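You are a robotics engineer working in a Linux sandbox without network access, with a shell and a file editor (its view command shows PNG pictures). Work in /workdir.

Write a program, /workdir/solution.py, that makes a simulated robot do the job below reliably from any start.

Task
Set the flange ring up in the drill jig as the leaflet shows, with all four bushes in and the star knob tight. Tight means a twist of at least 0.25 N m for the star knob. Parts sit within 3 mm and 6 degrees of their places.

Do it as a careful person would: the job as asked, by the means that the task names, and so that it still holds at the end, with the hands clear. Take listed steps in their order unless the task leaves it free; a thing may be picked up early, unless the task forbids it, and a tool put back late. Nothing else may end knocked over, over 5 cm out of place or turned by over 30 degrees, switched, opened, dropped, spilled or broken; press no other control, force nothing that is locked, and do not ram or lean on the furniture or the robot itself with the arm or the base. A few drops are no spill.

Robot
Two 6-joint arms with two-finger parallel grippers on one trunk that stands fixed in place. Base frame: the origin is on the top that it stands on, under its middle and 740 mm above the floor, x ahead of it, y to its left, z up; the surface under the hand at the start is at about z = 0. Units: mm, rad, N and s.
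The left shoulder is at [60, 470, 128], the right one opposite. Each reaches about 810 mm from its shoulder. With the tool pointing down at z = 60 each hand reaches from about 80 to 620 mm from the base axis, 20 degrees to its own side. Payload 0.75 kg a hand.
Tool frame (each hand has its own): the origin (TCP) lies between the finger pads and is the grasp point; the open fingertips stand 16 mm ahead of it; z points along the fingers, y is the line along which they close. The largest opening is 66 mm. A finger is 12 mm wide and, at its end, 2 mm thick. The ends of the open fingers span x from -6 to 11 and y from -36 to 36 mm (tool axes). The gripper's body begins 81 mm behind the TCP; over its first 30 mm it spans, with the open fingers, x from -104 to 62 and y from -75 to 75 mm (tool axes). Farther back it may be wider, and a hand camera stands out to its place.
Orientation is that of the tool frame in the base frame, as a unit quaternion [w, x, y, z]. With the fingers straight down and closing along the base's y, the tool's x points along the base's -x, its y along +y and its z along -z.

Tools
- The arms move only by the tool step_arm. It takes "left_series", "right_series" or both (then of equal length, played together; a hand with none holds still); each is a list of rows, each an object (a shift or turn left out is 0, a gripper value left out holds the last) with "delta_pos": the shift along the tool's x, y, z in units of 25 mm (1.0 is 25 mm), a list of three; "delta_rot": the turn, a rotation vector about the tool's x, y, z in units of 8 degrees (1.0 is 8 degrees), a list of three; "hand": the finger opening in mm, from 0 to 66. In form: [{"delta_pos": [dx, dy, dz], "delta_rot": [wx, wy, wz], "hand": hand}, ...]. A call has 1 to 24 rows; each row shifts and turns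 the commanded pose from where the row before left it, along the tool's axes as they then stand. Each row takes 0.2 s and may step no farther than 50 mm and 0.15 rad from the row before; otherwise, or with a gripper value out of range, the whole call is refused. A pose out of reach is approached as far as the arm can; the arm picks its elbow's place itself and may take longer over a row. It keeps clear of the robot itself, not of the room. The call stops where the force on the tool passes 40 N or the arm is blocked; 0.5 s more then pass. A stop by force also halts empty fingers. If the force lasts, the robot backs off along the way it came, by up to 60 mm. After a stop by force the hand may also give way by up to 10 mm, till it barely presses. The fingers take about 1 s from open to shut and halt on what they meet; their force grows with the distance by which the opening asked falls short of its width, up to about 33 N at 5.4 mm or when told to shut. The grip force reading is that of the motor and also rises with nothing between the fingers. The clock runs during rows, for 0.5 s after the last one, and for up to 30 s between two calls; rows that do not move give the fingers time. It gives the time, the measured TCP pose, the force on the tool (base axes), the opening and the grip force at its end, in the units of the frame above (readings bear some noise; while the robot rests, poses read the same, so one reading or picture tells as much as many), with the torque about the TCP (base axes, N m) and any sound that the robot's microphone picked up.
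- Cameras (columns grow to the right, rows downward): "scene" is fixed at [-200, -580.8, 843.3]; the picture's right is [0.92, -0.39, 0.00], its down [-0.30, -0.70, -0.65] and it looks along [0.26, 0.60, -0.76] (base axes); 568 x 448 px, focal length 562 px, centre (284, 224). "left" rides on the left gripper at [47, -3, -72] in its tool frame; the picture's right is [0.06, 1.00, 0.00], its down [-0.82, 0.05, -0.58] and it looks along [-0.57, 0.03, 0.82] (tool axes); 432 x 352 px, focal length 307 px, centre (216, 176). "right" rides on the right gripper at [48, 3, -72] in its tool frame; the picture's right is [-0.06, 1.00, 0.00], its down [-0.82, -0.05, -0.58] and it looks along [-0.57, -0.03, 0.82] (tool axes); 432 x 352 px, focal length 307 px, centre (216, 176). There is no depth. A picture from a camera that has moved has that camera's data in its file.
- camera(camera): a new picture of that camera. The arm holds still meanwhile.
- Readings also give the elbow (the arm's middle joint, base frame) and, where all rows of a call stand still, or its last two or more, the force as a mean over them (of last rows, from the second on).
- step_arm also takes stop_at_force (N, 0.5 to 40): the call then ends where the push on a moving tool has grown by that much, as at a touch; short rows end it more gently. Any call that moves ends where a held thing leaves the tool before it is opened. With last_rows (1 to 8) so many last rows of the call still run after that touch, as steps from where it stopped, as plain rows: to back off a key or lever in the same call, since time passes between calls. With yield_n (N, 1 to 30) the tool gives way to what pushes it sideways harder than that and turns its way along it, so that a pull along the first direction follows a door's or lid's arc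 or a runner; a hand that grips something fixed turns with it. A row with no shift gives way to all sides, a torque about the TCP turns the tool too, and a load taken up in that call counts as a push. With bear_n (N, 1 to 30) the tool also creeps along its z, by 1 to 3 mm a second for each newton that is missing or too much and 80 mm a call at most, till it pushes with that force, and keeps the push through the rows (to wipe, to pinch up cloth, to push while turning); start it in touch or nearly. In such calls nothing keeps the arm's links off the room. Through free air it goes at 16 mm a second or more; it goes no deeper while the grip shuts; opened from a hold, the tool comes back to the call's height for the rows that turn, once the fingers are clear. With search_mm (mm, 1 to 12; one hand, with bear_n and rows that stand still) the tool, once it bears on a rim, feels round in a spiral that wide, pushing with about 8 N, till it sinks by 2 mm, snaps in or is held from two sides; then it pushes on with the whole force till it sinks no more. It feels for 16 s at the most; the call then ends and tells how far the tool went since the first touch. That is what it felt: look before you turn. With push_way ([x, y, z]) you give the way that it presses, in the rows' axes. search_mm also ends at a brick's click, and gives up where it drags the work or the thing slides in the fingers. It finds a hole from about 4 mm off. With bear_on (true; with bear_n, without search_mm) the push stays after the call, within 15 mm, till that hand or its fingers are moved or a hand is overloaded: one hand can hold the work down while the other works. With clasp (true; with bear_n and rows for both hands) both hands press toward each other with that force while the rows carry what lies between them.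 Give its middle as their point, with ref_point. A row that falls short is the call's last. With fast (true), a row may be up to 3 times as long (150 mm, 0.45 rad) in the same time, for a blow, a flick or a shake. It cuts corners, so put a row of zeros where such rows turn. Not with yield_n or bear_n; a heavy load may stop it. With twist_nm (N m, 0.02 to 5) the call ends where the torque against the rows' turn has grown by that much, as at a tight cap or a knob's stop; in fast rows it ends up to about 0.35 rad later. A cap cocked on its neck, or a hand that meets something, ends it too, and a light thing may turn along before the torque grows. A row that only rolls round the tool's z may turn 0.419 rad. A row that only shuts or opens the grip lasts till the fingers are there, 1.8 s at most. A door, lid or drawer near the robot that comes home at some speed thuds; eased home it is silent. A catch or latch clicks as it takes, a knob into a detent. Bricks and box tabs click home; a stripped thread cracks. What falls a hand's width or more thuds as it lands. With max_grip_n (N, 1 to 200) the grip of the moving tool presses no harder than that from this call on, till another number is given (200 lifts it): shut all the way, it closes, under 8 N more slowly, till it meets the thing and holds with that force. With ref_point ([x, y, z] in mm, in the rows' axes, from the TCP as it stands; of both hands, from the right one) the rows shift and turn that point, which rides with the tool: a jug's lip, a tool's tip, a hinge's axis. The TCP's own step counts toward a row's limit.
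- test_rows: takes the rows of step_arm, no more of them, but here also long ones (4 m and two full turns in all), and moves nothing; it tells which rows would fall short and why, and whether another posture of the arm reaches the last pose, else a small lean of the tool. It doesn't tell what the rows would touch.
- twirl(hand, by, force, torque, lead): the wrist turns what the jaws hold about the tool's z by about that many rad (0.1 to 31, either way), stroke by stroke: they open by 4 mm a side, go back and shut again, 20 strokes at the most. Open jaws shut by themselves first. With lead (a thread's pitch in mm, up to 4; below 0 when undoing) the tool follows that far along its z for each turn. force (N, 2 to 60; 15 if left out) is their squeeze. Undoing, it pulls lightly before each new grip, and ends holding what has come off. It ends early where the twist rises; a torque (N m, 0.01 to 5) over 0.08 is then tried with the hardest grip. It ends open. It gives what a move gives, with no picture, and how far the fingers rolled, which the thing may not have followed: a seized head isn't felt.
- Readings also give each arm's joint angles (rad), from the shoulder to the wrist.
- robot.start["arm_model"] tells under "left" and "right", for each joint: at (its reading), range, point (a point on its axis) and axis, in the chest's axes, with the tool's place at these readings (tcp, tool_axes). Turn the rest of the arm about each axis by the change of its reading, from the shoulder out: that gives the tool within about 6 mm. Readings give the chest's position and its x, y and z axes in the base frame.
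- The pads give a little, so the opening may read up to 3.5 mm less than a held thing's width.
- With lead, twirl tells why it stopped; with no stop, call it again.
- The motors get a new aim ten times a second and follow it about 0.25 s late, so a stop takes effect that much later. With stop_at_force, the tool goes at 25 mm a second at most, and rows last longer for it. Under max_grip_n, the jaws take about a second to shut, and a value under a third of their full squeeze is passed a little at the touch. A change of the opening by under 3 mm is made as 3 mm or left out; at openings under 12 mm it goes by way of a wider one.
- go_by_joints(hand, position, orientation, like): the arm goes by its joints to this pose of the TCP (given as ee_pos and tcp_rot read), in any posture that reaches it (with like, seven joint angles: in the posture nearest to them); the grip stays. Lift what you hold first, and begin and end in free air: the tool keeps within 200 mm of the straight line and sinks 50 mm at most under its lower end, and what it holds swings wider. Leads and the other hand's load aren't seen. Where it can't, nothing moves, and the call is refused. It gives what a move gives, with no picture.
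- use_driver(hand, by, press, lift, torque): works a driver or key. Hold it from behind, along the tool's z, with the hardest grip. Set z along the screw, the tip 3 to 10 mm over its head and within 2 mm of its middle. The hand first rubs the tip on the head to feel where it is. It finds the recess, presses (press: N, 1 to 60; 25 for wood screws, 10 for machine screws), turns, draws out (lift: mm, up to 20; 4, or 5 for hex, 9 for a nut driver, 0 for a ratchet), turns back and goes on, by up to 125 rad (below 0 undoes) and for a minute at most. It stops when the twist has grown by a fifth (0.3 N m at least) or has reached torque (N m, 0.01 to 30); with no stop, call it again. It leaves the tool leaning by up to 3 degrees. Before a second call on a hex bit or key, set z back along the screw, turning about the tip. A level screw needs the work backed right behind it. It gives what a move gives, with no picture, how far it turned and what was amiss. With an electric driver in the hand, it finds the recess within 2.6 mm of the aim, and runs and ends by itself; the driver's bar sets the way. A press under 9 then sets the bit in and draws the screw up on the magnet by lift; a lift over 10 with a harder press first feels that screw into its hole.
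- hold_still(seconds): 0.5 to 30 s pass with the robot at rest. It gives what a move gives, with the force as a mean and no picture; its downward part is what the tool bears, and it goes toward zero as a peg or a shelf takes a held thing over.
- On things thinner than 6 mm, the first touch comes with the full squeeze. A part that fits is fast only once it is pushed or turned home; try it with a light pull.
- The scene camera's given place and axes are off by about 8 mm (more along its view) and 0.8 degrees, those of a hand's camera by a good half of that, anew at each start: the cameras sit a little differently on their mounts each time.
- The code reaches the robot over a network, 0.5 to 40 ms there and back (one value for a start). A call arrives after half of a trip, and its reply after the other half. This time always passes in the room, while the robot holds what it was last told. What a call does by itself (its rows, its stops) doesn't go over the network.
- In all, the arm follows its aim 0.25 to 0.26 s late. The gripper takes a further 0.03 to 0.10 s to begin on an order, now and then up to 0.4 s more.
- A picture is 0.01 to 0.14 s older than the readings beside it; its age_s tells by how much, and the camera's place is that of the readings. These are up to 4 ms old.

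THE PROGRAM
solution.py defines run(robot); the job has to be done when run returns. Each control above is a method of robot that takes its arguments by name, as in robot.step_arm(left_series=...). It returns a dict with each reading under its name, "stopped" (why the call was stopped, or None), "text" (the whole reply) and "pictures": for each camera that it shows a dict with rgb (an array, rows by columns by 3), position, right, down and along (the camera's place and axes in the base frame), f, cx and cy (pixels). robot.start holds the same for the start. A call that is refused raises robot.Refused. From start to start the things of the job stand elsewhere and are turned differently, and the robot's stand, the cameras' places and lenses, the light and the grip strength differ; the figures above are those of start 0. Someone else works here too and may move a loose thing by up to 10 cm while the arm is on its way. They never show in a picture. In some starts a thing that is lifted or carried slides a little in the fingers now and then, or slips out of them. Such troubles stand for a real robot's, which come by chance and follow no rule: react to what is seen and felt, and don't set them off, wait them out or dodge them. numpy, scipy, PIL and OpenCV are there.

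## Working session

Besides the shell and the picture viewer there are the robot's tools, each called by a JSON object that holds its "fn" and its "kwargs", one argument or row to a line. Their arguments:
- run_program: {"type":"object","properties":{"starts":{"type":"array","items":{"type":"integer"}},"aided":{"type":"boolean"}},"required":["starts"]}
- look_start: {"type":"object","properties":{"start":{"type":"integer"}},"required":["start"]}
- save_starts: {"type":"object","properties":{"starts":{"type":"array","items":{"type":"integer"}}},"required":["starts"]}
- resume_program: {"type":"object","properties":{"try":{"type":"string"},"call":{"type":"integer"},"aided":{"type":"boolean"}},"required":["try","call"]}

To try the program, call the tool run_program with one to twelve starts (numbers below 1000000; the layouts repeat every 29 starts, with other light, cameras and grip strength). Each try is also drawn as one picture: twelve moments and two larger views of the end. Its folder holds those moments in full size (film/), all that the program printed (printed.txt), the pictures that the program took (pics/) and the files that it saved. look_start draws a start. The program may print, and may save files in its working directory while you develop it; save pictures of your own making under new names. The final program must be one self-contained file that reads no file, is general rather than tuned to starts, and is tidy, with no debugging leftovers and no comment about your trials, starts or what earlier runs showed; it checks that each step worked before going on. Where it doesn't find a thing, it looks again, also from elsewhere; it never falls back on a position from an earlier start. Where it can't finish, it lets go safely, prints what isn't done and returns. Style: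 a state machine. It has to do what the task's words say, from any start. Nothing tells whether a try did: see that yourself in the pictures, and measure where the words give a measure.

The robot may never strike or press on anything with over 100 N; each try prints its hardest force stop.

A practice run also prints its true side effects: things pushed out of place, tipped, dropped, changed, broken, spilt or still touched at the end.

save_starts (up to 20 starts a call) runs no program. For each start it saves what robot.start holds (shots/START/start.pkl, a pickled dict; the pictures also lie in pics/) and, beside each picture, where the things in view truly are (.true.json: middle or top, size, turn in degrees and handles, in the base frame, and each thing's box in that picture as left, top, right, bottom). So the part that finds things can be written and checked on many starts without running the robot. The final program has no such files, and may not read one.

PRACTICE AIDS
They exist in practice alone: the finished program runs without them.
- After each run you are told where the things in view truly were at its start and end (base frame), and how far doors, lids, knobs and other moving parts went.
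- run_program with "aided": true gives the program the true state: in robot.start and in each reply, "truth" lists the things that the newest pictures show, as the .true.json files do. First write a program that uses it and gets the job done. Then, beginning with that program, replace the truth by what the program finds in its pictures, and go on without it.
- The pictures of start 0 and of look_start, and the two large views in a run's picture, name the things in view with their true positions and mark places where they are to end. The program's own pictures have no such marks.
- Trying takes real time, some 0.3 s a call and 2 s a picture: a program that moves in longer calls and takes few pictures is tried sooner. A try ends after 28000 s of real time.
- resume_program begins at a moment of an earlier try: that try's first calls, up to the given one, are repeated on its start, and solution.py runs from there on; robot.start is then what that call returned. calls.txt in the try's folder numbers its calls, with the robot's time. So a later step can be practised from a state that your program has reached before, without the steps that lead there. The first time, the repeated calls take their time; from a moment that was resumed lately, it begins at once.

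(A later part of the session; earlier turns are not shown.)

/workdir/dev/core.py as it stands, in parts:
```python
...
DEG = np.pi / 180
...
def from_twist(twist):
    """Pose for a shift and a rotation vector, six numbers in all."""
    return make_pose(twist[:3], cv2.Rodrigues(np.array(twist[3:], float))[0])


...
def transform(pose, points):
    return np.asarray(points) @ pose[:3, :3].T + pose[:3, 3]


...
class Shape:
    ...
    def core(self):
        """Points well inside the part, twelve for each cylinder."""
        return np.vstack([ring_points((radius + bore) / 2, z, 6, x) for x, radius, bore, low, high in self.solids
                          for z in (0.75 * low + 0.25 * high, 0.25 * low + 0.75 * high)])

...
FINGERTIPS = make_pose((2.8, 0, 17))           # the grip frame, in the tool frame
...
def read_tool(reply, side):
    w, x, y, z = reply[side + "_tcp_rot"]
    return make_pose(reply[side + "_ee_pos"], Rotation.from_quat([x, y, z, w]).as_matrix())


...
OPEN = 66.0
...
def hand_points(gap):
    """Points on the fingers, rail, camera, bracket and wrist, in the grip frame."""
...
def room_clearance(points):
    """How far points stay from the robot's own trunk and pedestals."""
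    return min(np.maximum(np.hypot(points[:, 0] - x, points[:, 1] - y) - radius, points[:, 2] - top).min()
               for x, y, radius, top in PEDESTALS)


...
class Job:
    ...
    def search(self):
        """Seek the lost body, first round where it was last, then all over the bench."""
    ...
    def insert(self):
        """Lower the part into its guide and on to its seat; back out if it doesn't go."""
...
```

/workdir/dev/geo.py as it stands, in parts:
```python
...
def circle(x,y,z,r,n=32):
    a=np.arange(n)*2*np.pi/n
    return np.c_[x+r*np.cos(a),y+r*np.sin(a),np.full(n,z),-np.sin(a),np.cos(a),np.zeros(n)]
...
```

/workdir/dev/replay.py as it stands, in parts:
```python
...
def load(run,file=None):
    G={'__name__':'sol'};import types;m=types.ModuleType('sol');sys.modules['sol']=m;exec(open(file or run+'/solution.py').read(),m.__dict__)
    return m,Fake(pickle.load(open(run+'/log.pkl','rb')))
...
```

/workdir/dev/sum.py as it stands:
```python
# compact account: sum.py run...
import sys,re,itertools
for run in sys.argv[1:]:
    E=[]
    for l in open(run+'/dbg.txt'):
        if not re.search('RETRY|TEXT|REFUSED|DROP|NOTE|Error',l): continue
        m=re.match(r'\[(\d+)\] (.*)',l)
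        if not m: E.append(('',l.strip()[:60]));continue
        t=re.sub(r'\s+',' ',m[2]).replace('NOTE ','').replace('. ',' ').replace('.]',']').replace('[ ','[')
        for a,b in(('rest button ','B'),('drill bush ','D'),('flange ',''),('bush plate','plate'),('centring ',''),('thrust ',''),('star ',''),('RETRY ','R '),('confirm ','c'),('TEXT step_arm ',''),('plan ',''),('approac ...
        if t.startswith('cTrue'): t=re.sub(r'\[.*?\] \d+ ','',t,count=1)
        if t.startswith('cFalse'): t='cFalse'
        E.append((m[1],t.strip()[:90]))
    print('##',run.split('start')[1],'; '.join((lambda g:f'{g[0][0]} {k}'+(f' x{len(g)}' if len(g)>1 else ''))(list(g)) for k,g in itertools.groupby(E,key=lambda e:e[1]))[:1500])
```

```bash
cd /workdir; sed -n 300,600p src/5_job.py
```

```text
        shift = nearest * (PEDESTAL_SWEEP / np.linalg.norm(nearest) - 1)
        if shift @ nearest < 0:
            return straight(start, raised(start, 40), 10)
        aside = level_pose(*shift, 5) @ start
        return straight(start, aside, 6) + straight(aside, raised(aside, 35), 10)

    def knob_stroke(self):
        """The hand's pose on the knob from which it can turn farthest, and by how much."""
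        arm, obstacles = self.arm, self.obstacles(but=self.part)
        x, y, z = self.part.pose[:3, 3]
        rolls = np.arange(140, -141, -10) * DEG
        grips = [level_pose(x, y, z) @ self.step.grasp.pose(arm.outward(x, y) + roll, 0) @ level_pose(FINGERTIPS[0, 3])
                 for roll in rolls]
        runs = itertools.groupby(grips, key=lambda grip: arm.awkwardness(grip, OPEN, obstacles) < UNFIT
                                 and room_clearance(transform(grip, hand_points(OPEN))) > 12)
        longest = max((list(run) for free, run in runs if free), key=len, default=grips[10:19])
        return longest[0], (len(longest) - 1) * 10 * DEG

    # ------------------------------------------------------------ states

    def survey(self):
        """Find the things, and let each arm learn its errors from views of the jig."""
        for arm in self.arms:
            fingers = Body("fingers", fingers_shape(arm.gap))
            fingers.parent, fingers.local = arm.rig, np.eye(4)
            self.belief.track(View(self.robot.start["pictures"][arm.side], arm.rig, arm.gap), fingers)
        inner, outer = sorted(self.arms, key=lambda arm: abs(arm.grip[1, 3]))
        self.use(outer)
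        for arm in (inner, outer):
            self.use(arm)
            calibrated = False
            for lookout in LOOKOUTS[:3]:
                arm.travel(self.mirrored(*lookout), TRAVEL_HEIGHT)
                view = self.look()
                for body in self.loose:
                    if not body.known:
                        self.belief.detect(view, body)
                if self.jig.known and not calibrated:
                    calibrated = True
                    for offset in JIG_VIEWS:
                        arm.travel(level_pose(*self.jig.pose[:2, 3]) @ self.mirrored(*offset), TRAVEL_HEIGHT)
                        self.look()
        return self.choose

    def choose(self):
        """Take up the first step of the leaflet that is still open."""
        self.step = next((step for step in self.steps if not step.done), self.steps[-1])
        for body in (self.jig, self.part.parent, self.part):
            if body is not None and not body.known:
                return self.lose(body)
        if not self.step.done:
            return self.plan
        return self.inspect if self.tight else self.tighten

    def search(self):
        """Seek the lost body, first round where it was last, then all over the bench."""
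        body, leads, doubted = self.lost, [], []

        def near(pose, other):
            return np.linalg.norm((pose - other)[:2, 3]) < 15

        def promise(lead):
            return lead[0] + sum(merit - 0.25 for merit, pose in leads if near(pose, lead[1]))

        for count, view in enumerate(self.search_views()):
            if body in self.loose and self.belief.detect(view, body):
                if body is not self.part or self.confirm(body, body.pose):
                    return self.choose
            elif body is self.part:
                leads += [(match.merit, view.camera @ match.pose)
                          for match in itertools.islice(self.belief.sightings(view, body), int(100 / body.shape.radius) + 1)]
                leads = [(merit, pose) for merit, pose in leads
                         if merit > 0.27 and not any(near(pose, other) for other in doubted)]
                best = max(leads, key=promise, default=None)
                if best and promise(best) > max(0.95 - 0.1 * count, 0.5):
                    if self.confirm(body, best[1]):
                        return self.choose
                    doubted.append(best[1])
        return self.give_up

    def plan(self):
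        """Choose arm and hold. If none suits both ends, the part is first laid down elsewhere."""
        if self.step.seated:
            self.suppose_seated(yaw_of(inverse(self.step.goal) @ self.part.pose))
            self.step.done = True
            return self.choose
        for self.step in self.ways_on():
            opening = self.step.grasp.opening
            for arm, self.hold in self.ways_to_hold()[:30]:
                if arm.awkwardness(self.way_in()[0], OPEN, self.obstacles()) < UNFIT:
                    self.use(arm)
                    if arm.can_reach(self.way_in(), opening) and self.choose_turn():
                        return self.approach if self.step.carrier else self.retry(self.approach)
        return self.lose(self.part)

    def approach(self):
        """Bring the open fingers over the part, looking at it twice on the way."""
        arm, part = self.arm, self.part
        base = part.parent if part.parent in self.stands else part
        slack = slack_for(base, 12, 0, 0, 8) if tilt_of(base.pose) < 0.1 else slack_for(base, 2, 2, 2, 2)
        arm.travel(self.way_in()[0], TRAVEL_HEIGHT, OPEN)
        self.belief.loosen(base, slack / 5)
        for last in (False, True):
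            view = self.look()
            if not self.belief.track(view, base, slack):
                return self.lose(base)
            if base is not part and not self.belief.track(view, part):
                return self.lose(part if self.tries[part] else base)
            if not last:
                arm.slide_to(self.way_in()[1], opening=self.step.grasp.opening)
        return self.pick

    def pick(self):
        arm, part, grasp = self.arm, self.part, self.step.grasp
        grip = part.pose @ self.hold
        if abs((inverse(grip) @ arm.grip)[1, 3]) > 4:
            return self.retry(self.plan)
        gripped = arm.lower(grip, 8) < 3.5
        if gripped:
            arm.trim(grip, 1.0)
            arm.set_fingers(0)
            gripped = -grasp.play < arm.gap - grasp.width < 2.5
        if not gripped:
            arm.shunned.append(grip)
            arm.set_fingers(grasp.opening)
            return self.retry(self.choose)
        self.belief.place(part, arm.rig, inverse(arm.grip) @ part.pose, slack_for(part, 1, 0.7, part.shape.radius / 25, 2))
        arm.load = grasp.weight * (FINGERTIPS @ part.local)[:, 3]
        arm.follow(self.way_out())
        return self.carry

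    def carry(self):
        arm, step = self.arm, self.step
        self.look_at_held()
        if not self.holding:
            return self.retry(self.recover)
        self.choose_turn()
        over_stud = STUD_TOP - step.goal[2, 3]
        height = step.entry + 20 if step.seat[:2, 3].any() else over_stud + 18
        upright = POINTING_DOWN @ self.part.local
        hanging = self.part.shape.depth(tilt_of(upright)) - upright[2, 3]
        arm.travel(self.grip_for(height), max(self.grip_for(over_stud)[2, 3], STUD_TOP + hanging) + 25, step=30)
        return self.align

    def align(self):
        """Steer the part, as it is seen in the fingers, to just over its guide."""
        for above in (12, 4):
            self.look_at_held()
            self.arm.slide_to(self.grip_for(self.step.entry + above), 8)
        self.look_at_held()
        self.arm.trim(self.grip_for(self.step.entry + 4), 0.6)
        return self.insert if self.holding else self.retry(self.recover)

    def insert(self):
        """Lower the part into its guide and on to its seat; back out if it doesn't go."""
        arm, step = self.arm, self.step
        fingers_low = transform(self.grip_for(0), hand_points(step.grasp.width))[:, 2].min()
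        end = max(step.let_go - 1, (step.goal[2, 3] if step.carrier else -3) - fingers_low)
        for number, height in enumerate([*np.arange(step.entry - 7, end + 2, -max(step.entry / 3, 8)), end]):
            grip = make_pose(self.grip_for(height)[:3, 3], arm.grip[:3, :3])
            if arm.lower(grip, 8 if number else 3) > 3 and step.carrier and arm.coax(grip) > 5:
                arm.shunned.append(grip)
                arm.slide_to(raised(arm.grip, step.entry + 12 - height), 8)
                return self.retry(self.carry if self.tries[self.part] % 2 else self.align)
        return self.release

    def release(self):
        arm = self.arm
        self.last_seen[self.part] = arm.grip[:3, 3]
        arm.unload()
        arm.set_fingers(self.step.grasp.loosened)
        arm.slide_to(raised(arm.grip, 45), 12)
        return self.verify

    def verify(self):
        """See that the part sits on its seat, from other sides too if one picture leaves a doubt."""
        part, matches = self.part, []
        self.suppose_seated(self.turn)
        views = itertools.chain([self.look()], self.views_of(self.step.goal[:3, 3], TRAVEL_HEIGHT, 2))
        for view, enough in zip(views, (0.55, 0.48, 0.43)):
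            match = self.belief.match(view, part)
            matches.append(match)
            if match.convincing and sum(each.share * (each.quality - enough) for each in matches) > 0:
                self.belief.absorb(part, match)
                self.step.done = True
                return self.choose
        part.local = None
        return self.lose(part)

    def tighten(self):
        """Turn the knob by one stroke: briskly while it runs free, by feel once it bears."""
        self.use(self.arm_near(self.jig.pose[:3, 3]))
        arm, knob = self.arm, self.part
        self.strokes += 1
        if self.strokes > MOST_STROKES:
            return self.give_up
        grip, sweep = self.knob_stroke()
        if np.linalg.norm((arm.grip - grip)[:3, 3]) > 9 or not arm.aim_is_sure:
            arm.travel(raised(grip, 25), TRAVEL_HEIGHT, OPEN)
            self.look()
            grip, sweep = self.knob_stroke()
        arm.travel(grip, 0)
        self.look()
        arm.trim(self.knob_stroke()[0], 1.0)
        arm.set_fingers(self.step.grasp.width - 9)
        if abs(arm.gap - self.step.grasp.width) > 4:
            arm.set_fingers(OPEN)
            self.step.done = False
            return self.lose(knob)
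        arm.play([arm.pressing_aim((0, 0, -3))])
        first, turned = arm.rig.joints[5], 0.0
        while turned < sweep - 0.1 and not self.tight:
            arm.roll(0.1)
            self.tight = arm.twist >= KNOB_TORQUE
            if arm.twist < 0.17:
                with suppress(Stopped):
                    arm.roll(sweep - turned - 0.1, twist_nm=0.15)
            turned = max(arm.rig.joints[5] - first, turned + 0.05)
        arm.unload()
        arm.set_fingers(self.step.grasp.opening)
        knob.local = knob.local @ level_pose(z=-THREAD_PITCH * turned / (2 * np.pi), yaw=-turned)
        self.belief.loosen(knob, spread(0.1, 0.3, 0.1, 6))
        return self.choose

    def inspect(self):
        """See from two sides that the knob is down on the collar and no bush has left its hole."""
        self.belief.loosen(self.part, spread(0, 1, 0, 0))
        votes = Counter()
        for view in self.views_of(self.step.goal[:3, 3], TRAVEL_HEIGHT + 30, 3):
            for step in self.steps:
                match = self.belief.match(view, step.part)
                votes[step.part] += 2 if match.convincing else -int(match.share > 0.7)
        for step in self.steps:
            if votes[step.part] < -1:
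                self.step, step.done = step, False
                return self.lose(step.part)
        self.tight = self.part.local[2, 3] < self.step.seat[2, 3] - THREAD_LENGTH + 3
        return self.withdraw if self.tight else self.retry(self.tighten)

    def recover(self):
        """Go on after a move that was stopped, or after the part has left the fingers."""
        arm = self.arm
        if self.holding:
            arm.shunned.append(arm.grip)
            return self.carry
        if self.part.parent is not arm.rig:
            arm.shunned.append(arm.grip)
            return self.choose
        self.last_seen[self.part] = arm.grip[:3, 3]
        self.part.parent = self.part.local = None
        arm.unload()
        arm.set_fingers(self.step.grasp.loosened)
        arm.travel(raised(arm.grip, max(TRAVEL_HEIGHT - arm.grip[2, 3], 0)), TRAVEL_HEIGHT)
        return self.verify

    def give_up(self):
        """Bring what is still held over a free spot."""
        if not self.holding:
            return self.withdraw
        self.step = self.steps_to_free_spot(self.step.grasp, tilt_of(self.step.seat))[0]
        self.choose_turn()
        self.arm.travel(self.grip_for(10), TRAVEL_HEIGHT + 20, step=30)
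        return self.put_down

    def put_down(self):
        """Lower the held part till it rests on something, and let go."""
        arm = self.arm
        for _ in range(25):
            if arm.lower(raised(arm.grip, -6), 4) > 3:
                break
        arm.unload()
        arm.set_fingers(self.step.grasp.opening)
        return self.withdraw

    def withdraw(self):
        self.use(None)
        return self.report

    def report(self):
        missing = [step.part.name + " in its place" for step in self.steps if not step.done]
        missing += [] if self.tight else ["star knob tight"]
        print("Not done: " + ", ".join(missing) if missing else "The flange ring is set up and the star knob is tight.")


def run(robot):
    Job(robot).run()
```

```bash
cd /workdir; cat dev/seg.sh dev/ev.sh dev/mk.sh; cat dev/p_drop.py; cat dev/wrap.py | head -150; ls runs/028_start2011
```

```text
#!/bin/bash
# dev/seg.sh run from to [exclude regex]
awk -v a=$2 -v b=$3 '{n=substr($1,2)+0} n>=a&&n<=b' /workdir/runs/$1/dbg.txt | grep -vE "${4:-XXXX}" | sed -E 's/  +/ /g; s/\[ /[/g; s/ \]/]/g; s/\. / /g; s/\.\]/]/g; s/,//g' | cut -c1-${5:-150}
cd /workdir; python3 dev/sum.py runs/$1 | sed -E 's/stopped in row [0-9]+ \((left|right) hand\): the held thing left the tool; the commanded pose is now t?h?e? ?/SLIP/g; s/[0-9]+ R [A-Za-z0-9]+ (recover|approach|search); //g; s/(left|right) lean (-?[0-9]+) roll -?[0-9]+ -?[0-9]+ tilt [0-9]+/\2/g' | cut -c${2:-1-700}
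#!/bin/bash
# builds dev/core.py (final form) and solution.py (with logging when $1 is given)
cd /workdir; cat src/[0-9]_*.py > dev/core.py
if [ -n "$1" ]; then cat dev/core.py dev/wrap.py dev/snap.py > solution.py; [ -f "$1" ] && cat "$1" >> solution.py; fi; true
import os as _os
_n=int(_os.getcwd().split('start')[-1]) if 'start' in _os.getcwd() else int(_os.environ.get('START',0))
if _n>=1000 and _n%2:
    _rng=np.random.default_rng(_n);_when={};_cnt=[None]
    def _arm_drop(s):
        if s.part not in _when:
            _when[s.part]=_rng.choice([0,1,2],p=[.15,.6,.25]) if _rng.random()<(.45 if s.part.shape.radius<10 else .3)*(1+(_n>=2000)) else None
            _cnt[:]=[_when[s.part],s]
    _patch(Job,'pick',before=_arm_drop)
    _follow=Arm.follow
    def _f(s,grips,*a,**k):
        if _cnt[0] is not None and _cnt[1].holding:
            _cnt[0]-=1
            if _cnt[0]<0:
                _cnt[0]=None;n=int(_rng.uniform(.15,1)*len(grips))+1;aims,_=s.aims_for(grips[:n]);
                if n>2: s.play(aims[:-2])
                s.play(aims[-2:],min(s.gap+14,66));s.play([s.aim]*3);dbg('DROP',_cnt[1].part.name,s.grip[:3,3].round(0))
                s.slide_to(raised(s.grip,max(0,min(30,100-s.grip[2,3]))));s.set_fingers(0);raise Stopped('dropped')
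        return _follow(s,grips,*a,**k)
    Arm.follow=_f
    _give=Job.give_up
    def give_up(s):
        if s.part.shape.radius<20 and not s.holding:
            dbg('NOTE skipped',s.part.name);print('skipped',s.part.name)
            s.steps=[t for t in s.steps if t.part is not s.part];return s.choose
        return _give(s)
    Job.give_up=give_up

# ======================= development wrapper (not part of the final program)
import pickle as _pickle, traceback as _tb, time as _time
np.set_printoptions(precision=2,suppress=True,linewidth=220)
_LOG=[];_TXT=[]
def dbg(*a):
    _TXT.append(f'[{len(_LOG)-1}] '+' '.join(f'{x:.2f}' if isinstance(x,(float,np.floating)) else str(x) for x in a))
class _Rec:
    def __init__(s,r): s._r=r;s.start=r.start;s.Refused=r.Refused;_LOG.append(('start',{},r.start))
    def __getattr__(s,n):
        f=getattr(s._r,n)
        def g(**k):
            try: r=f(**k)
            except s.Refused as e:
                _LOG.append((n,k,'REFUSED '+str(e)));dbg('REFUSED',n,e);raise
            _LOG.append((n,k,r))
            if n not in('camera','test_rows'):
                extra=[l for l in r['text'].split('\n') if not l.startswith(('left_','right_','time_s','chest','left joints','right joints'))]
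                if r.get('stopped') and 'torque grew' not in r['stopped'] or n not in('step_arm','go_by_joints') or not r.get('stopped') and len(' '.join(extra))>70: dbg('   TEXT',n,r.get('stopped'),' '.join(extra)[:400])
            return r
        return g
_run=run
def run(robot):
    t0=_time.time()
    try: globals().get('probe',_run)(_Rec(robot))
    except BaseException: dbg(_tb.format_exc());print(_tb.format_exc()[-150:])
    finally:
        print('calls',len(_LOG),'pics',sum(e[0]=='camera' for e in _LOG),'real',round(_time.time()-t0))
        _pickle.dump(_LOG,open('log.pkl','wb'));open('dbg.txt','w').write('\n'.join(_TXT)+'\n')
def _patch(cls,name,after=None,before=None):
    f=getattr(cls,name)
    def g(s,*a,**k):
        if before: before(s,*a,**k)
        r=f(s,*a,**k)
        if after: after(r,s,*a,**k)
        return r
    g.__name__=name;setattr(cls,name,g)
_STATES='survey search approach pick carry align insert release tighten verify recover seek_fallen withdraw give_up put_down inspect plan'.split()
for _n in _STATES:
    if hasattr(Job,_n): _patch(Job,_n,before=lambda s,*a,n=_n,**k:dbg('==',n,'|',s.part.name,s.arm and s.arm.side,'t',s.arm and s.arm.reply['time_s'],'tries',s.tries[s.part]))
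_patch(Job,'retry',before=lambda s,st:dbg('RETRY',s.part.name,st.__name__))
def _fl(r,s,grips,*a,**k):
    g=grips[-1];dbg('  mv',g[:3,3].round(0),'miss',(s.grip-g)[:3,3].round(1),(to_twist(s.grip@inverse(g))[3:]/DEG).round(1),'F',s.reply[s.side+'_wrist_force'],'gap',s.gap)
_patch(Arm,'follow',after=_fl)
_patch(Arm,'set_fingers',after=lambda r,s,o,**k:dbg('  fingers',o,s.gap,s.reply[s.side+'_gripper_force']))
def _mt(m,s,view,body,slack=None):
    tw=to_twist(inverse(m.guess)@m.pose)
    if m.share>.1: dbg('    m' if slack is None else '    M',body.name,m.convincing,'s',m.support,'q',m.quality,'sh',m.share,'c',m.colours[0],tw[:3].round(1),(tw[3:]/DEG).round(1))
_patch(Belief,'match',after=_mt)
_patch(Belief,'detect',after=lambda r,s,v,b:r and dbg('found',b.name,b.pose[:2,3].round(0),round(yaw_of(b.pose)/DEG)))
def _pl(r,s):
    if s.hold is not None and s.part.known: dbg('  plan',s.arm.side,r.__name__,'lean',round(np.arctan2(s.hold[2,0],-s.hold[2,2])/DEG),'roll',round(s.arm.roll_for(s.part.pose@s.hold)/DEG),round(s.arm.roll_for(s.step.goal@level_pose(yaw=s.turn)@s.hold)/DEG),'tilt',round(tilt_of(s.part.pose)/DEG),'' if s.step.carrier else 'NOTE detour','anyhow'*int(s.step.grasp.play>4))
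_patch(Job,'plan',after=_pl)
_patch(Arm,'can_reach',after=lambda r,s,g,*a:r or dbg('  unreachable',g[-1][:3,3].round(0),_LOG[-1][2]['text'][20:130]))
_patch(Arm,'coax',before=lambda s,g:dbg('NOTE coax',round(s.grip[2,3]-g[2,3],1)),after=lambda r,s,g:dbg('NOTE coaxed',r))
_patch(Arm,'roll',after=lambda r,s,a,**k:dbg('  roll',a,s.twist))
_patch(Job,'confirm',after=lambda r,s,b,p:dbg('NOTE confirm',r,b.name,p[:3,3].round(0),round(tilt_of(p)/DEG),*((b.pose[:3,3].round(0),round(tilt_of(b.pose)/DEG)) if r else ())))
calls.txt
dbg.txt
film
film.png
log.pkl
pics
printed.txt
solution.py
```

```bash
cd /workdir; dev/seg.sh 028_start2011 34 62 NOTHING 330 | head -90
```

```text
[35] mv [-30 -250 220] miss [-1.4 3 0.6] [0.4 -0.3 -0.1] F [0.4 -1.8 -2.1] gap 66.10
[36] == plan | rest button 1 right t 95.00 tries 0
[38] mv [270 -400 200] miss [1.4 -0.8 -1.6] [0.1 0 0] F [-2.3 -0.8 -2.1] gap 66.10
[40] plan left approach lean 0 roll -39 -99 tilt 0 
[40] == approach | rest button 1 left t 56.40 tries 0
[42] mv [30 116 76] miss [-1.1 -0.2 -0.6] [0 -0.2 -0.2] F [-0.1 0.1 1.0] gap 66.10
[43] m button stand True s 0.98 q 0.83 sh 0.63 c 0.93 [0.2 1.5 0.7] [0.1 0 -0]
[43] M button stand True s 0.98 q 0.83 sh 0.63 c 0.93 [0.2 1.5 0.7] [0.1 0 -0]
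[43] m rest button 1 True s 0.81 q 0.70 sh 1.00 c 0.75 [-0.2 -0 -0] [0 0 0]
[44] mv [15 102 36] miss [-1 0.9 0.7] [0.2 0.2 -0.1] F [0.2 4.1 -1.3] gap 28.10
[45] m button stand True s 1.00 q 0.85 sh 0.37 c 0.80 [-0.1 -0 -0] [-0 -0 -0]
[45] M button stand True s 1.00 q 0.85 sh 0.37 c 0.80 [-0.2 -0 -0] [-0 -0 -0]
[45] m rest button 1 True s 1.00 q 0.85 sh 1.00 c 0.90 [-0 0 -0] [0 -0 -0]
[45] == pick | rest button 1 left t 113.10 tries 0
[46] mv [15 102 18] miss [1.1 0 1.1] [-0.2 -0.2 0.2] F [0.4 -0.8 1.9] gap 28.10
[47] mv [15 102 20] miss [-0.6 0.4 -1.2] [-0.1 0.3 -0.2] F [-1.1 -1.3 1.0] gap 28.10
[48] fingers 0 14.60 32.70
[49] TEXT step_arm None left hand out of reach approached as far as the arm can: row 5 (row 5: the arm would meet the robot's body; short by 4.0 mm and 0.0 rad)
[49] RETRY rest button 1 recover
[49] == recover | rest button 1 left t 118.70 tries 1
[49] == carry | rest button 1 left t 118.70 tries 1
[50] m rest button 1 True s 1.00 q 0.74 sh 0.54 c 1.00 [0.5 0.4 -0.1] [0 0 0]
[50] M rest button 1 True s 1.00 q 0.74 sh 0.54 c 1.00 [0.4 0.5 -0.1] [0.1 0.1 0]
[50] M rest button 1 True s 1.00 q 0.74 sh 0.54 c 1.00 [0.4 0.5 -0.1] [0.2 0.1 0]
[51] unreachable [200 59 19] short: row 1 2 3 4 5 6 7 8 9 10 11 12 13 14 15 (row 1: the arm would meet the robot's body; sho
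[52] unreachable [200 59 19] short: row 1 2 3 4 5 (row 1: the arm would meet the robot's body; short by 17.0 mm and 0.017 rad; another
[53] unreachable [200 59 19] short: row 1 2 3 4 5 6 (row 1: the arm would meet the robot's body; short by 17.0 mm and 0.017 rad; anot
[54] unreachable [200 59 19] short: row 1 2 3 4 5 6 (row 1: the arm would meet the robot's body; short by 17.0 mm and 0.017 rad; anot
[55] unreachable [200 59 19] short: row 1 2 3 4 5 6 (row 1: the arm would meet the robot's body; short by 17.0 mm and 0.017 rad; anot
[56] unreachable [200 59 19] short: row 1 2 3 4 (row 1: the arm would meet the robot's body; short by 39.0 mm and 0.017 rad; another po
[57] TEXT step_arm None left hand out of reach approached as far as the arm can: row 1 (row 1: the arm would meet the robot's body; short by 12.0 mm and 0.017 rad)
[57] RETRY rest button 1 recover
[57] == recover | rest button 1 left t 119.80 tries 2
[57] == carry | rest button 1 left t 119.80 tries 2
[58] m rest button 1 True s 1.00 q 0.73 sh 0.54 c 1.00 [0 0 -0] [0 -0 -0]
[58] M rest button 1 True s 1.00 q 0.72 sh 0.54 c 1.00 [0 0.1 -0.1] [0.1 -0.1 -0]
[58] M rest button 1 True s 1.00 q 0.72 sh 0.54 c 1.00 [0 0.1 -0.1] [0.2 -0.2 -0]
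[59] unreachable [200 59 19] short: row 1 2 3 4 5 6 7 8 9 10 11 12 13 14 15 (row 1: the arm would meet the robot's body; sho
[60] unreachable [200 59 19] short: row 1 2 3 4 5 (row 1: the arm would meet the robot's body; short by 17.0 mm and 0.017 rad; another
[61] unreachable [200 59 19] short: row 1 2 3 4 5 (row 1: the arm would meet the robot's body; short by 17.0 mm and 0.017 rad; another
[62] unreachable [200 59 19] short: row 1 2 3 4 5 6 (row 1: the arm would meet the robot's body; short by 17.0 mm and 0.017 rad; anot
```

```bash
cd /workdir; cat > dev/x1.py <<'E'
import pickle,sys,numpy as np
sys.path.insert(0,'dev')
np.set_printoptions(precision=2,suppress=True,linewidth=200)
L=pickle.load(open(f'runs/{sys.argv[1]}/log.pkl','rb'))
for i in range(int(sys.argv[2]),int(sys.argv[3])+1):
    n,k,r=L[i]
    if isinstance(r,str): print(i,n,r);continue
    side='left' if 'left_series' in k or k.get('hand')=='left' or k.get('camera')=='left' else 'right'
    if n=='test_rows': print(i,n,len(k[side+'_series']),r['text'][:500]);continue
    if n=='camera': continue
    print(i,n,side,r[side+'_ee_pos'],r[side+'_tcp_rot'],r[side+'_joint angles'],r[side+'_wrist_force'])
E
python3 dev/x1.py 028_start2011 36 66; dev/seg.sh 027_start2011 36 52 '  [mM] ' 200; grep found runs/028_start2011/dbg.txt
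```

```text
37 step_arm right [254.3, -394.4, 212.0] [-0.001, -0.164, 0.986, 0.011] [0.349, -0.501, 0.0, 2.098, 0.023, 1.543, 0.019] [-2.3, -0.6, -2.4]
38 step_arm right [272.8, -396.7, 211.4] [0.001, -0.192, 0.981, 0.011] [0.312, -0.445, 0.0, 2.061, 0.021, 1.524, -0.075] [-2.3, -0.8, -2.1]
39 test_rows 14 every row is in reach
40 test_rows 17 every row is in reach
41 step_arm left [33.0, 119.5, 149.0] [-0.003, 0.934, 0.358, 0.011] [1.658, 0.017, 0.0, 1.817, -0.017, 1.323, -0.747] [0.5, 3.1, -1.0]
42 step_arm left [30.2, 118.0, 91.2] [-0.004, 0.934, 0.356, 0.012] [1.665, 0.091, 0.0, 1.93, -0.021, 1.138, -0.74] [-0.1, 0.1, 1.0]
44 step_arm left [14.7, 104.9, 53.5] [-0.006, 0.934, 0.356, 0.007] [1.698, 0.194, 0.0, 1.93, -0.01, 1.035, -0.71] [0.2, 4.1, -1.3]
46 step_arm left [16.6, 103.9, 36.4] [-0.002, 0.934, 0.358, 0.009] [1.696, 0.225, 0.0, 1.953, -0.019, 0.977, -0.705] [0.4, -0.8, 1.9]
47 step_arm left [15.1, 104.3, 35.2] [-0.003, 0.935, 0.356, 0.004] [1.695, 0.225, 0.0, 1.958, -0.007, 0.97, -0.716] [-1.1, -1.3, 1.0]
48 step_arm left [15.1, 104.4, 35.1] [-0.003, 0.935, 0.354, 0.004] [1.695, 0.225, 0.0, 1.958, -0.007, 0.97, -0.719] [-1.6, 0.1, 2.0]
49 step_arm left [15.8, 106.0, 64.0] [0.001, 0.935, 0.356, 0.005] [1.696, 0.164, 0.0, 1.932, -0.012, 1.049, -0.71] [0.2, 1.3, -2.4]
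51 test_rows 15 left hand would fall short: row 1, 2, 3, 4, 5, 6, 7, 8, 9, 10, 11, 12, 13, 14, 15 (row 1: the arm would meet the robot's body; short by 17.0 mm and 0.017 rad; another posture of the arm reaches the last pose)
52 test_rows 16 left hand would fall short: row 1, 2, 3, 4, 5 (row 1: the arm would meet the robot's body; short by 17.0 mm and 0.017 rad; another posture of the arm reaches the last pose)
53 test_rows 17 left hand would fall short: row 1, 2, 3, 4, 5, 6 (row 1: the arm would meet the robot's body; short by 17.0 mm and 0.017 rad; another posture of the arm reaches the last pose)
54 test_rows 20 left hand would fall short: row 1, 2, 3, 4, 5, 6 (row 1: the arm would meet the robot's body; short by 17.0 mm and 0.017 rad; another posture of the arm reaches the last pose)
55 test_rows 19 left hand would fall short: row 1, 2, 3, 4, 5, 6 (row 1: the arm would meet the robot's body; short by 17.0 mm and 0.017 rad; another posture of the arm reaches the last pose)
56 test_rows 14 left hand would fall short: row 1, 2, 3, 4 (row 1: the arm would meet the robot's body; short by 39.0 mm and 0.017 rad; another posture of the arm reaches the last pose)
57 step_arm left [15.7, 105.4, 64.5] [0.002, 0.934, 0.356, 0.005] [1.696, 0.164, 0.0, 1.93, -0.012, 1.049, -0.71] [0.4, 0.4, -2.1]
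59 test_rows 15 left hand would fall short: row 1, 2, 3, 4, 5, 6, 7, 8, 9, 10, 11, 12, 13, 14, 15 (row 1: the arm would meet the robot's body; short by 17.0 mm and 0.017 rad; another posture of the arm reaches the last pose)
60 test_rows 16 left hand would fall short: row 1, 2, 3, 4, 5 (row 1: the arm would meet the robot's body; short by 17.0 mm and 0.017 rad; another posture of the arm reaches the last pose)
61 test_rows 17 left hand would fall short: row 1, 2, 3, 4, 5 (row 1: the arm would meet the robot's body; short by 17.0 mm and 0.017 rad; another posture of the arm reaches the last pose)
62 test_rows 20 left hand would fall short: row 1, 2, 3, 4, 5, 6 (row 1: the arm would meet the robot's body; short by 17.0 mm and 0.017 rad; another posture of the arm reaches the last pose)
63 test_rows 19 left hand would fall short: row 1, 2, 3, 4, 5, 6 (row 1: the arm would meet the robot's body; short by 17.0 mm and 0.017 rad; another posture of the arm reaches the last pose)
64 test_rows 14 left hand would fall short: row 1, 2, 3, 4 (row 1: the arm would meet the robot's body; short by 39.0 mm and 0.017 rad; another posture of the arm reaches the last pose)
65 step_arm left [15.6, 105.1, 65.0] [0.002, 0.934, 0.356, 0.005] [1.696, 0.164, 0.0, 1.93, -0.012, 1.049, -0.71] [0.7, 0.0, -2.0]
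[36] == plan | rest button 1 right t 95.10 tries 0
[38] mv [270 -400 200] miss [2.3 0.1 -1.1] [0.2 0.1 -0] F [-1.7 -0.7 -1.2] gap 66.10
[40] plan left approach lean 0 roll 33 -99 tilt 0 
[40] == approach | rest button 1 left t 56.50 tries 0
[42] mv [7 120 76] miss [0.4 -0.2 -0.7] [-0.3 -0.1 -0] F [-0.4 -1.1 1.1] gap 66.10
[44] mv [16 102 36] miss [0.3 0.2 0.8] [-0.1 0.1 0] F [-0.3 3.9 -1.2] gap 28.10
[45] == pick | rest button 1 left t 112.40 tries 0
[46] mv [16 102 19] miss [0.3 -0.1 1.2] [-0.1 0.1 0.1] F [-1.1 -1.2 1.9] gap 28.10
[47] fingers 0 14.60 32.80
[48] mv [17 102 59] miss [-1.5 0.4 0.7] [0.1 0 -0.1] F [0.1 -0.3 -1.2] gap 14.60
[48] == carry | rest button 1 left t 117.80 tries 0
[8] found jig base [154.  63.] -92
[8] found bush plate [ 230. -203.] -94
[8] found star knob [ 103. -302.] 13
[8] found thrust collar [ 125. -115.] 0
[16] found flange ring [292. 328.] 0
[16] found button stand [  4. 148.] 105
[16] found centring boss [153. 273.] 0
[32] found bush stand [  27. -162.] 64
```

View /workdir/runs/028_start2011/film.png

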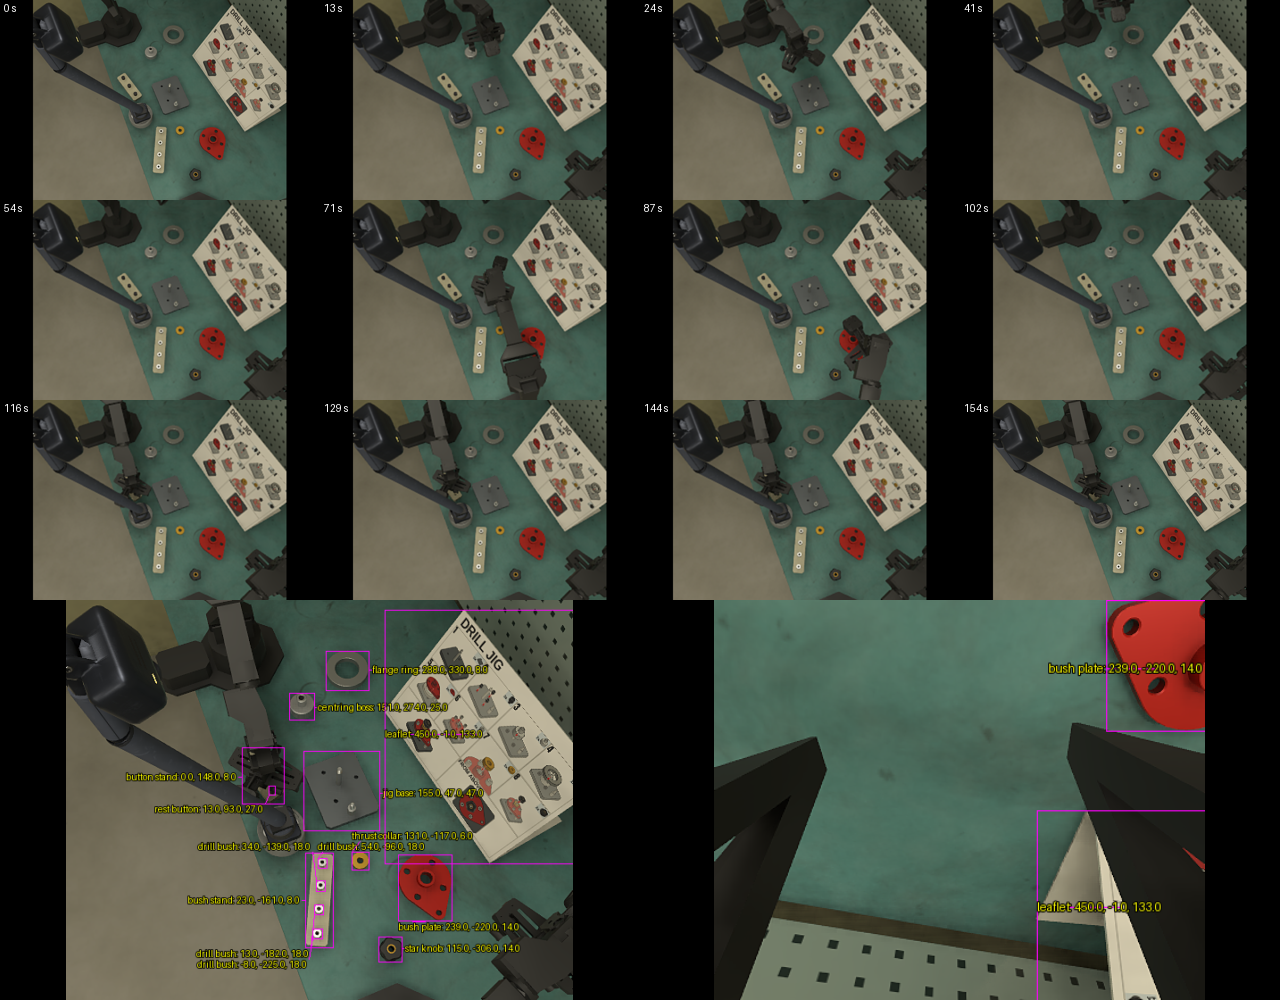

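```bash
cd /workdir; cat > dev/x2.py <<'E'
import pickle,sys,numpy as np,cv2
ims=[]
for s in map(int,sys.argv[1:]):
    st=pickle.load(open(f'shots/{s}/start.pkl','rb'));p=st['pictures']['scene']
    im=np.ascontiguousarray(np.array(p['rgb'],np.uint8)[...,::-1]);im=cv2.convertScaleAbs(im,alpha=1.5)
    def pr(x):
        d=np.array(x,float)-p['position'];return tuple(np.rint([p['cx']+p['f']*(d@p['right'])/(d@p['along']),p['cy']+p['f']*(d@p['down'])/(d@p['along'])]).astype(int).tolist())
    for z in range(0,501,100): cv2.circle(im,pr((0,0,z)),2,(0,255,255),-1)
    cv2.putText(im,f"{s} {np.round(p['position'])}",(5,440),0,.5,(0,255,255))
    ims.append(im)
cv2.imwrite('tmp/a.png',np.vstack([np.hstack(ims[i:i+3]) for i in range(0,len(ims),3)]))
E
python3 dev/x2.py 0 10 13 3 25 20
```

```text
(no output)
```

View /workdir/tmp/a.png

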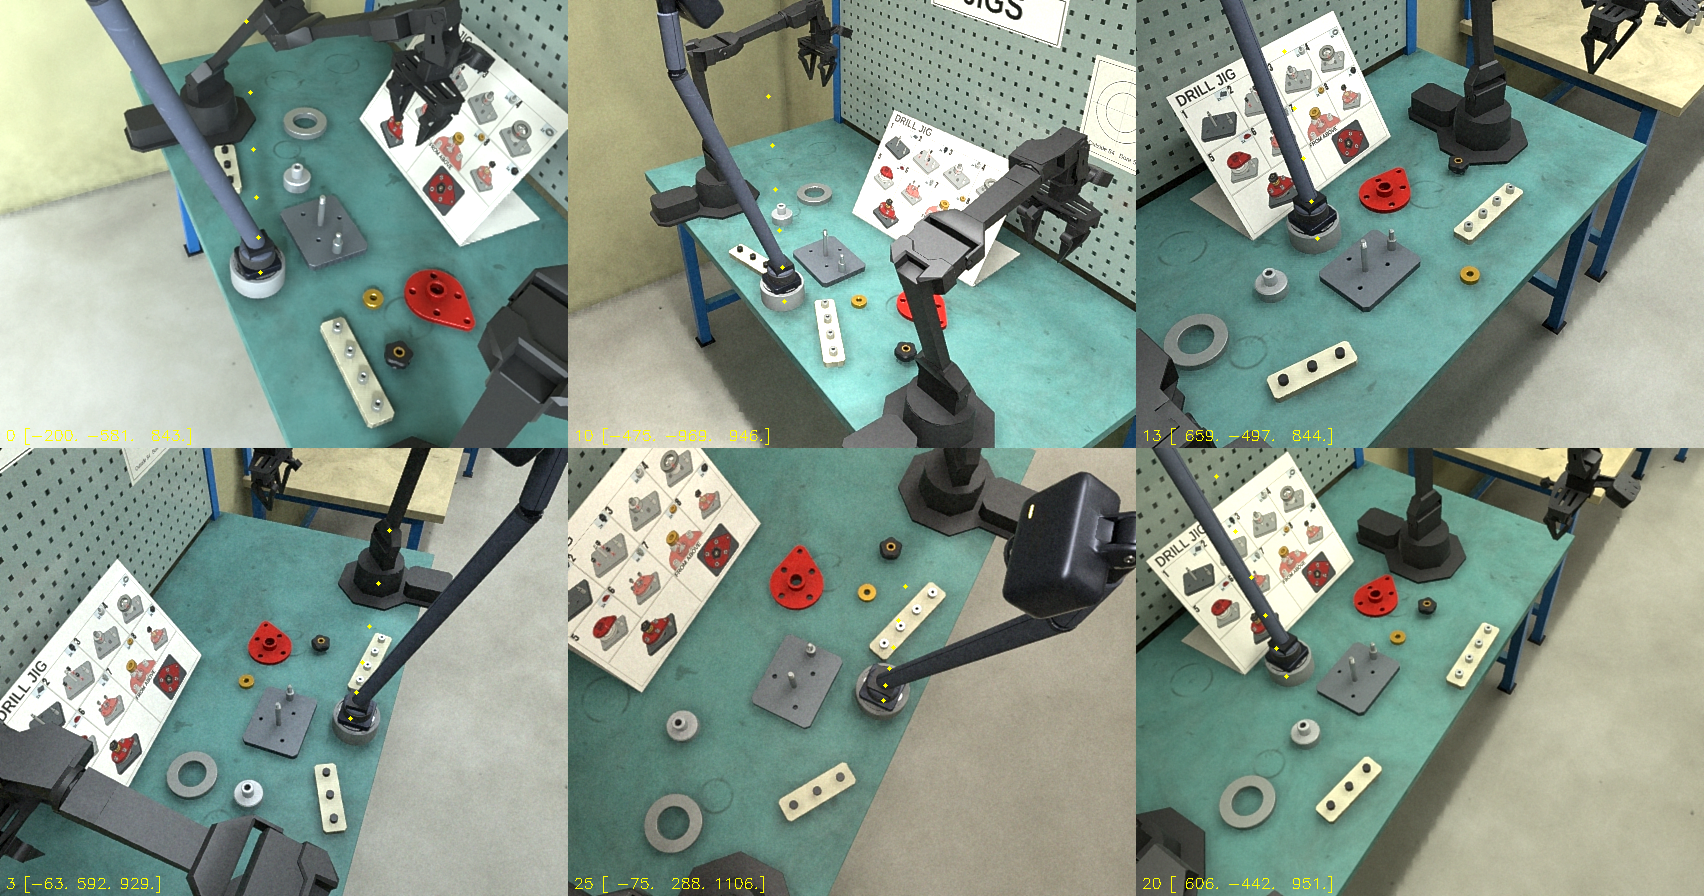

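```bash
cd /workdir; cat > dev/x3.py <<'E'
import pickle,sys,numpy as np,cv2
np.set_printoptions(precision=0,suppress=True)
D={0:[(258,235),(105,5)],10:[(778-568,262),(677-568,72)],13:[(172,195),(104,5)],3:[(360,249),(535,64)],20:[(149,197),(19,4)]}
for s,px in D.items():
    p=pickle.load(open(f'shots/{s}/start.pkl','rb'))['pictures']['scene']
    for u,v in px:
        r=np.array(p['along'])+np.array(p['right'])*(u-p['cx'])/p['f']+np.array(p['down'])*(v-p['cy'])/p['f']
        t=-p['position'][1]/r[1];print(s,p['position']+t*r,'mm/px',round(t/p['f'],2))
ims=[]
for s in (0,10,13,3,25,20):
    st=pickle.load(open(f'shots/{s}/start.pkl','rb'));p=st['pictures']['scene']
    im=np.ascontiguousarray(np.array(p['rgb'],np.uint8)[...,::-1]);im=cv2.convertScaleAbs(im,alpha=1.5)
    im=cv2.resize(im,None,fx=3,fy=3,interpolation=cv2.INTER_CUBIC)
    def pr(x):
        d=np.array(x,float)-p['position'];return tuple(np.rint(3*np.array([p['cx']+p['f']*(d@p['right'])/(d@p['along']),p['cy']+p['f']*(d@p['down'])/(d@p['along'])])).astype(int).tolist())
    for z,r in [(0,45),(45,45),(90,45)]+[(z,22) for z in range(110,501,60)]:
        x=-max(z-100,0)*.37
        cv2.polylines(im,[np.array([pr((x+r*np.cos(a),r*np.sin(a),z)) for a in np.arange(0,6.3,.2)])],True,(0,255,255))
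    c=pr((-20,0,150));y0=max(c[1]-280,0);x0=max(c[0]-250,0);ims.append(im[y0:y0+500,x0:x0+500])
cv2.imwrite('tmp/a.png',np.vstack([np.hstack(ims[i:i+3]) for i in range(0,len(ims),3)]))
E
python3 dev/x3.py
```

```text
0 [  0.   0. 107.] mm/px 1.71
0 [-153.    0.  552.] mm/px 1.04
10 [ -8.   0. 117.] mm/px 2.19
10 [-161.    0.  580.] mm/px 1.65
13 [ -5.   0. 111.] mm/px 1.82
13 [-86.   0. 445.] mm/px 1.48
3 [-11.   0.  87.] mm/px 2.08
3 [-170.    0.  571.] mm/px 1.22
20 [ 31.   0. 129.] mm/px 2.01
20 [-126.    0.  499.] mm/px 1.53
```

View /workdir/tmp/a.png

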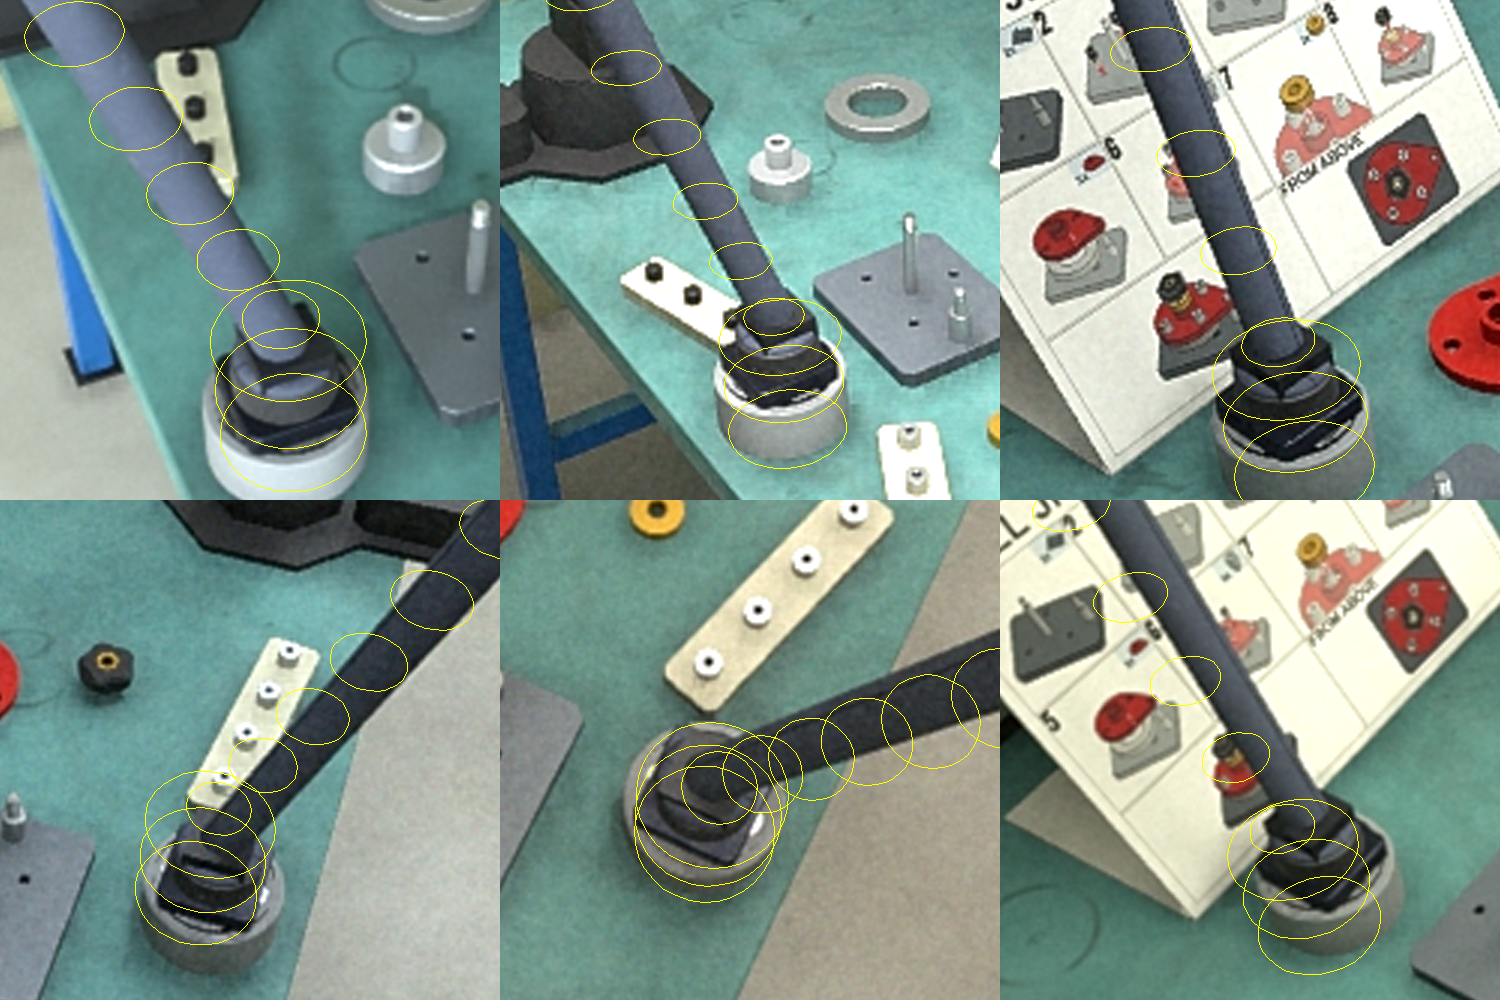

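```bash
cd /workdir; cat > dev/x4.py <<'E'
import pickle,sys,glob,re,numpy as np
exec(open('dev/core.py').read())
np.set_printoptions(precision=0,suppress=True,linewidth=200)
def cl(tool):
    p=transform(tool@FINGERTIPS,hand_points(OPEN))
    old=min(np.hypot(p[:,0],p[:,1]).min()-30,np.maximum(np.hypot(p[:,0],p[:,1])-45,p[:,2]-90).min())
    wall=min(old,(np.hypot(np.maximum(p[:,0],0),p[:,1])-30).min())
    lean=(np.hypot((p[:,0]+.35*np.maximum(p[:,2]-100,0))*.94,p[:,1])-30).min()
    return np.array([old,wall,lean,room_clearance(p)])
for f in sorted(glob.glob('runs/02[0-8]_*/log.pkl')):
    L=pickle.load(open(f,'rb'));last=L[0][2];nb=0;best=(1e9,)
    for i,(n,k,r) in enumerate(L):
        if isinstance(r,str): continue
        if n in('test_rows','step_arm'):
            side='left' if 'left_series' in k else 'right'
            t=read_tool(last,side);ps=[t]
            for row in k[side+'_series']:
                t=t@from_twist(np.r_[np.array(row.get('delta_pos',(0,0,0)))*25,np.array(row.get('delta_rot',(0,0,0)))*8*DEG]);ps.append(t)
            m=re.search(r"row (\d+): the arm would meet the robot's body; short by ([\d.]+)",r['text'])
            if m:
                nb+=1
                if nb<3: j=int(m[1]);print(f[5:-8],i,n,side,ps[j][:3,3],'short',m[2],'before',cl(ps[j-1]),'at',cl(ps[j]))
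            elif n=='step_arm' and 'out of reach' not in r['text']:
                for p in ps:
                    if np.hypot(*p[:2,3])<180:
                        c=cl(p)
                        if c[2]<best[0]: best=(c[2],c,p[:3,3])
        if 'left_ee_pos' in r: last=r
    if best[0]<15: print('   ok',f[5:-8],best[1:])
E
OMP_NUM_THREADS=1 python3 dev/x4.py | cut -c1-170 | head -90
```

```text
   ok 026_start10 (array([6., 1., 2., 6.]), array([26., 90., 92.]))
026_start11 442 test_rows right [ -18. -111.  152.] short 8.0 before [13. -2.  7. 13.] at [ 15. -28. -23.  15.]
   ok 026_start11 (array([23., -7., -7., 23.]), array([ -18., -141.,  113.]))
   ok 026_start19 (array([ 6.,  6., 11.,  6.]), array([ 36., 101.,  31.]))
026_start22 205 test_rows right [-65.  78. 165.] short 30.0 before [-9. -9.  7. -9.] at [ 10. -19. -16.  10.]
   ok 027_start1031 (array([16., 10., 10., 16.]), array([ -17., -162.,   52.]))
027_start1039 335 test_rows left [ 79. 356.  94.] short 3.0 before [165. 165. 190.  29.] at [166. 166. 188.  12.]
   ok 027_start1039 (array([6., 6., 4., 6.]), array([100.,  -8.,  33.]))
   ok 027_start1047 (array([ 18., -23., -21.,  18.]), array([  11., -111.,  145.]))
   ok 027_start1069 (array([ 4., -1.,  1.,  4.]), array([ 39., -83., 137.]))
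   ok 027_start1071 (array([ 29., -15., -15.,  29.]), array([  -6., -122.,  162.]))
   ok 027_start2011 (array([3., 3., 8., 3.]), array([ 18., 109.,  32.]))
   ok 028_start1031 (array([16.,  9.,  9., 16.]), array([ -16., -159.,   60.]))
   ok 028_start2001 (array([-4., -4.,  2., -4.]), array([100.,  84., 123.]))
   ok 028_start2003 (array([20., -9., -8., 20.]), array([  34., -104.,  144.]))
028_start2005 340 test_rows right [-128. -440.   88.] short 25.0 before [282. 282. 295.  42.] at [281. 281. 294.  35.]
028_start2005 341 test_rows right [-121. -427.   96.] short 16.0 before [260. 260. 276.  29.] at [259. 259. 274.  31.]
028_start2011 49 step_arm left [ 16. 100.  82.] short 4.0 before [ 13. -27.  -9.  13.] at [ 13. -27. -10.  13.]
028_start2011 51 test_rows left [ 16. 103.  81.] short 17.0 before [ 12. -25.  -4.  12.] at [ 15. -26.  -9.  15.]
   ok 028_start2011 (array([ 12., -17., -14.,  12.]), array([ 30., 114., 154.]))
   ok 028_start2017 (array([ 7.,  7., 15.,  7.]), array([113., -71.,  40.]))
   ok 028_start2021 (array([13., 10., 10., 13.]), array([100.,  76.,  83.]))
028_start2025 443 test_rows left [163. 320.  28.] short 6.0 before [199. 199. 219.   3.] at [199. 199. 219.  -9.]
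028_start2025 445 test_rows left [163. 320.  28.] short 6.0 before [199. 199. 219.   3.] at [199. 199. 219.  -9.]
   ok 028_start2025 (array([9., 9., 9., 9.]), array([106.,  -8.,  33.]))
```

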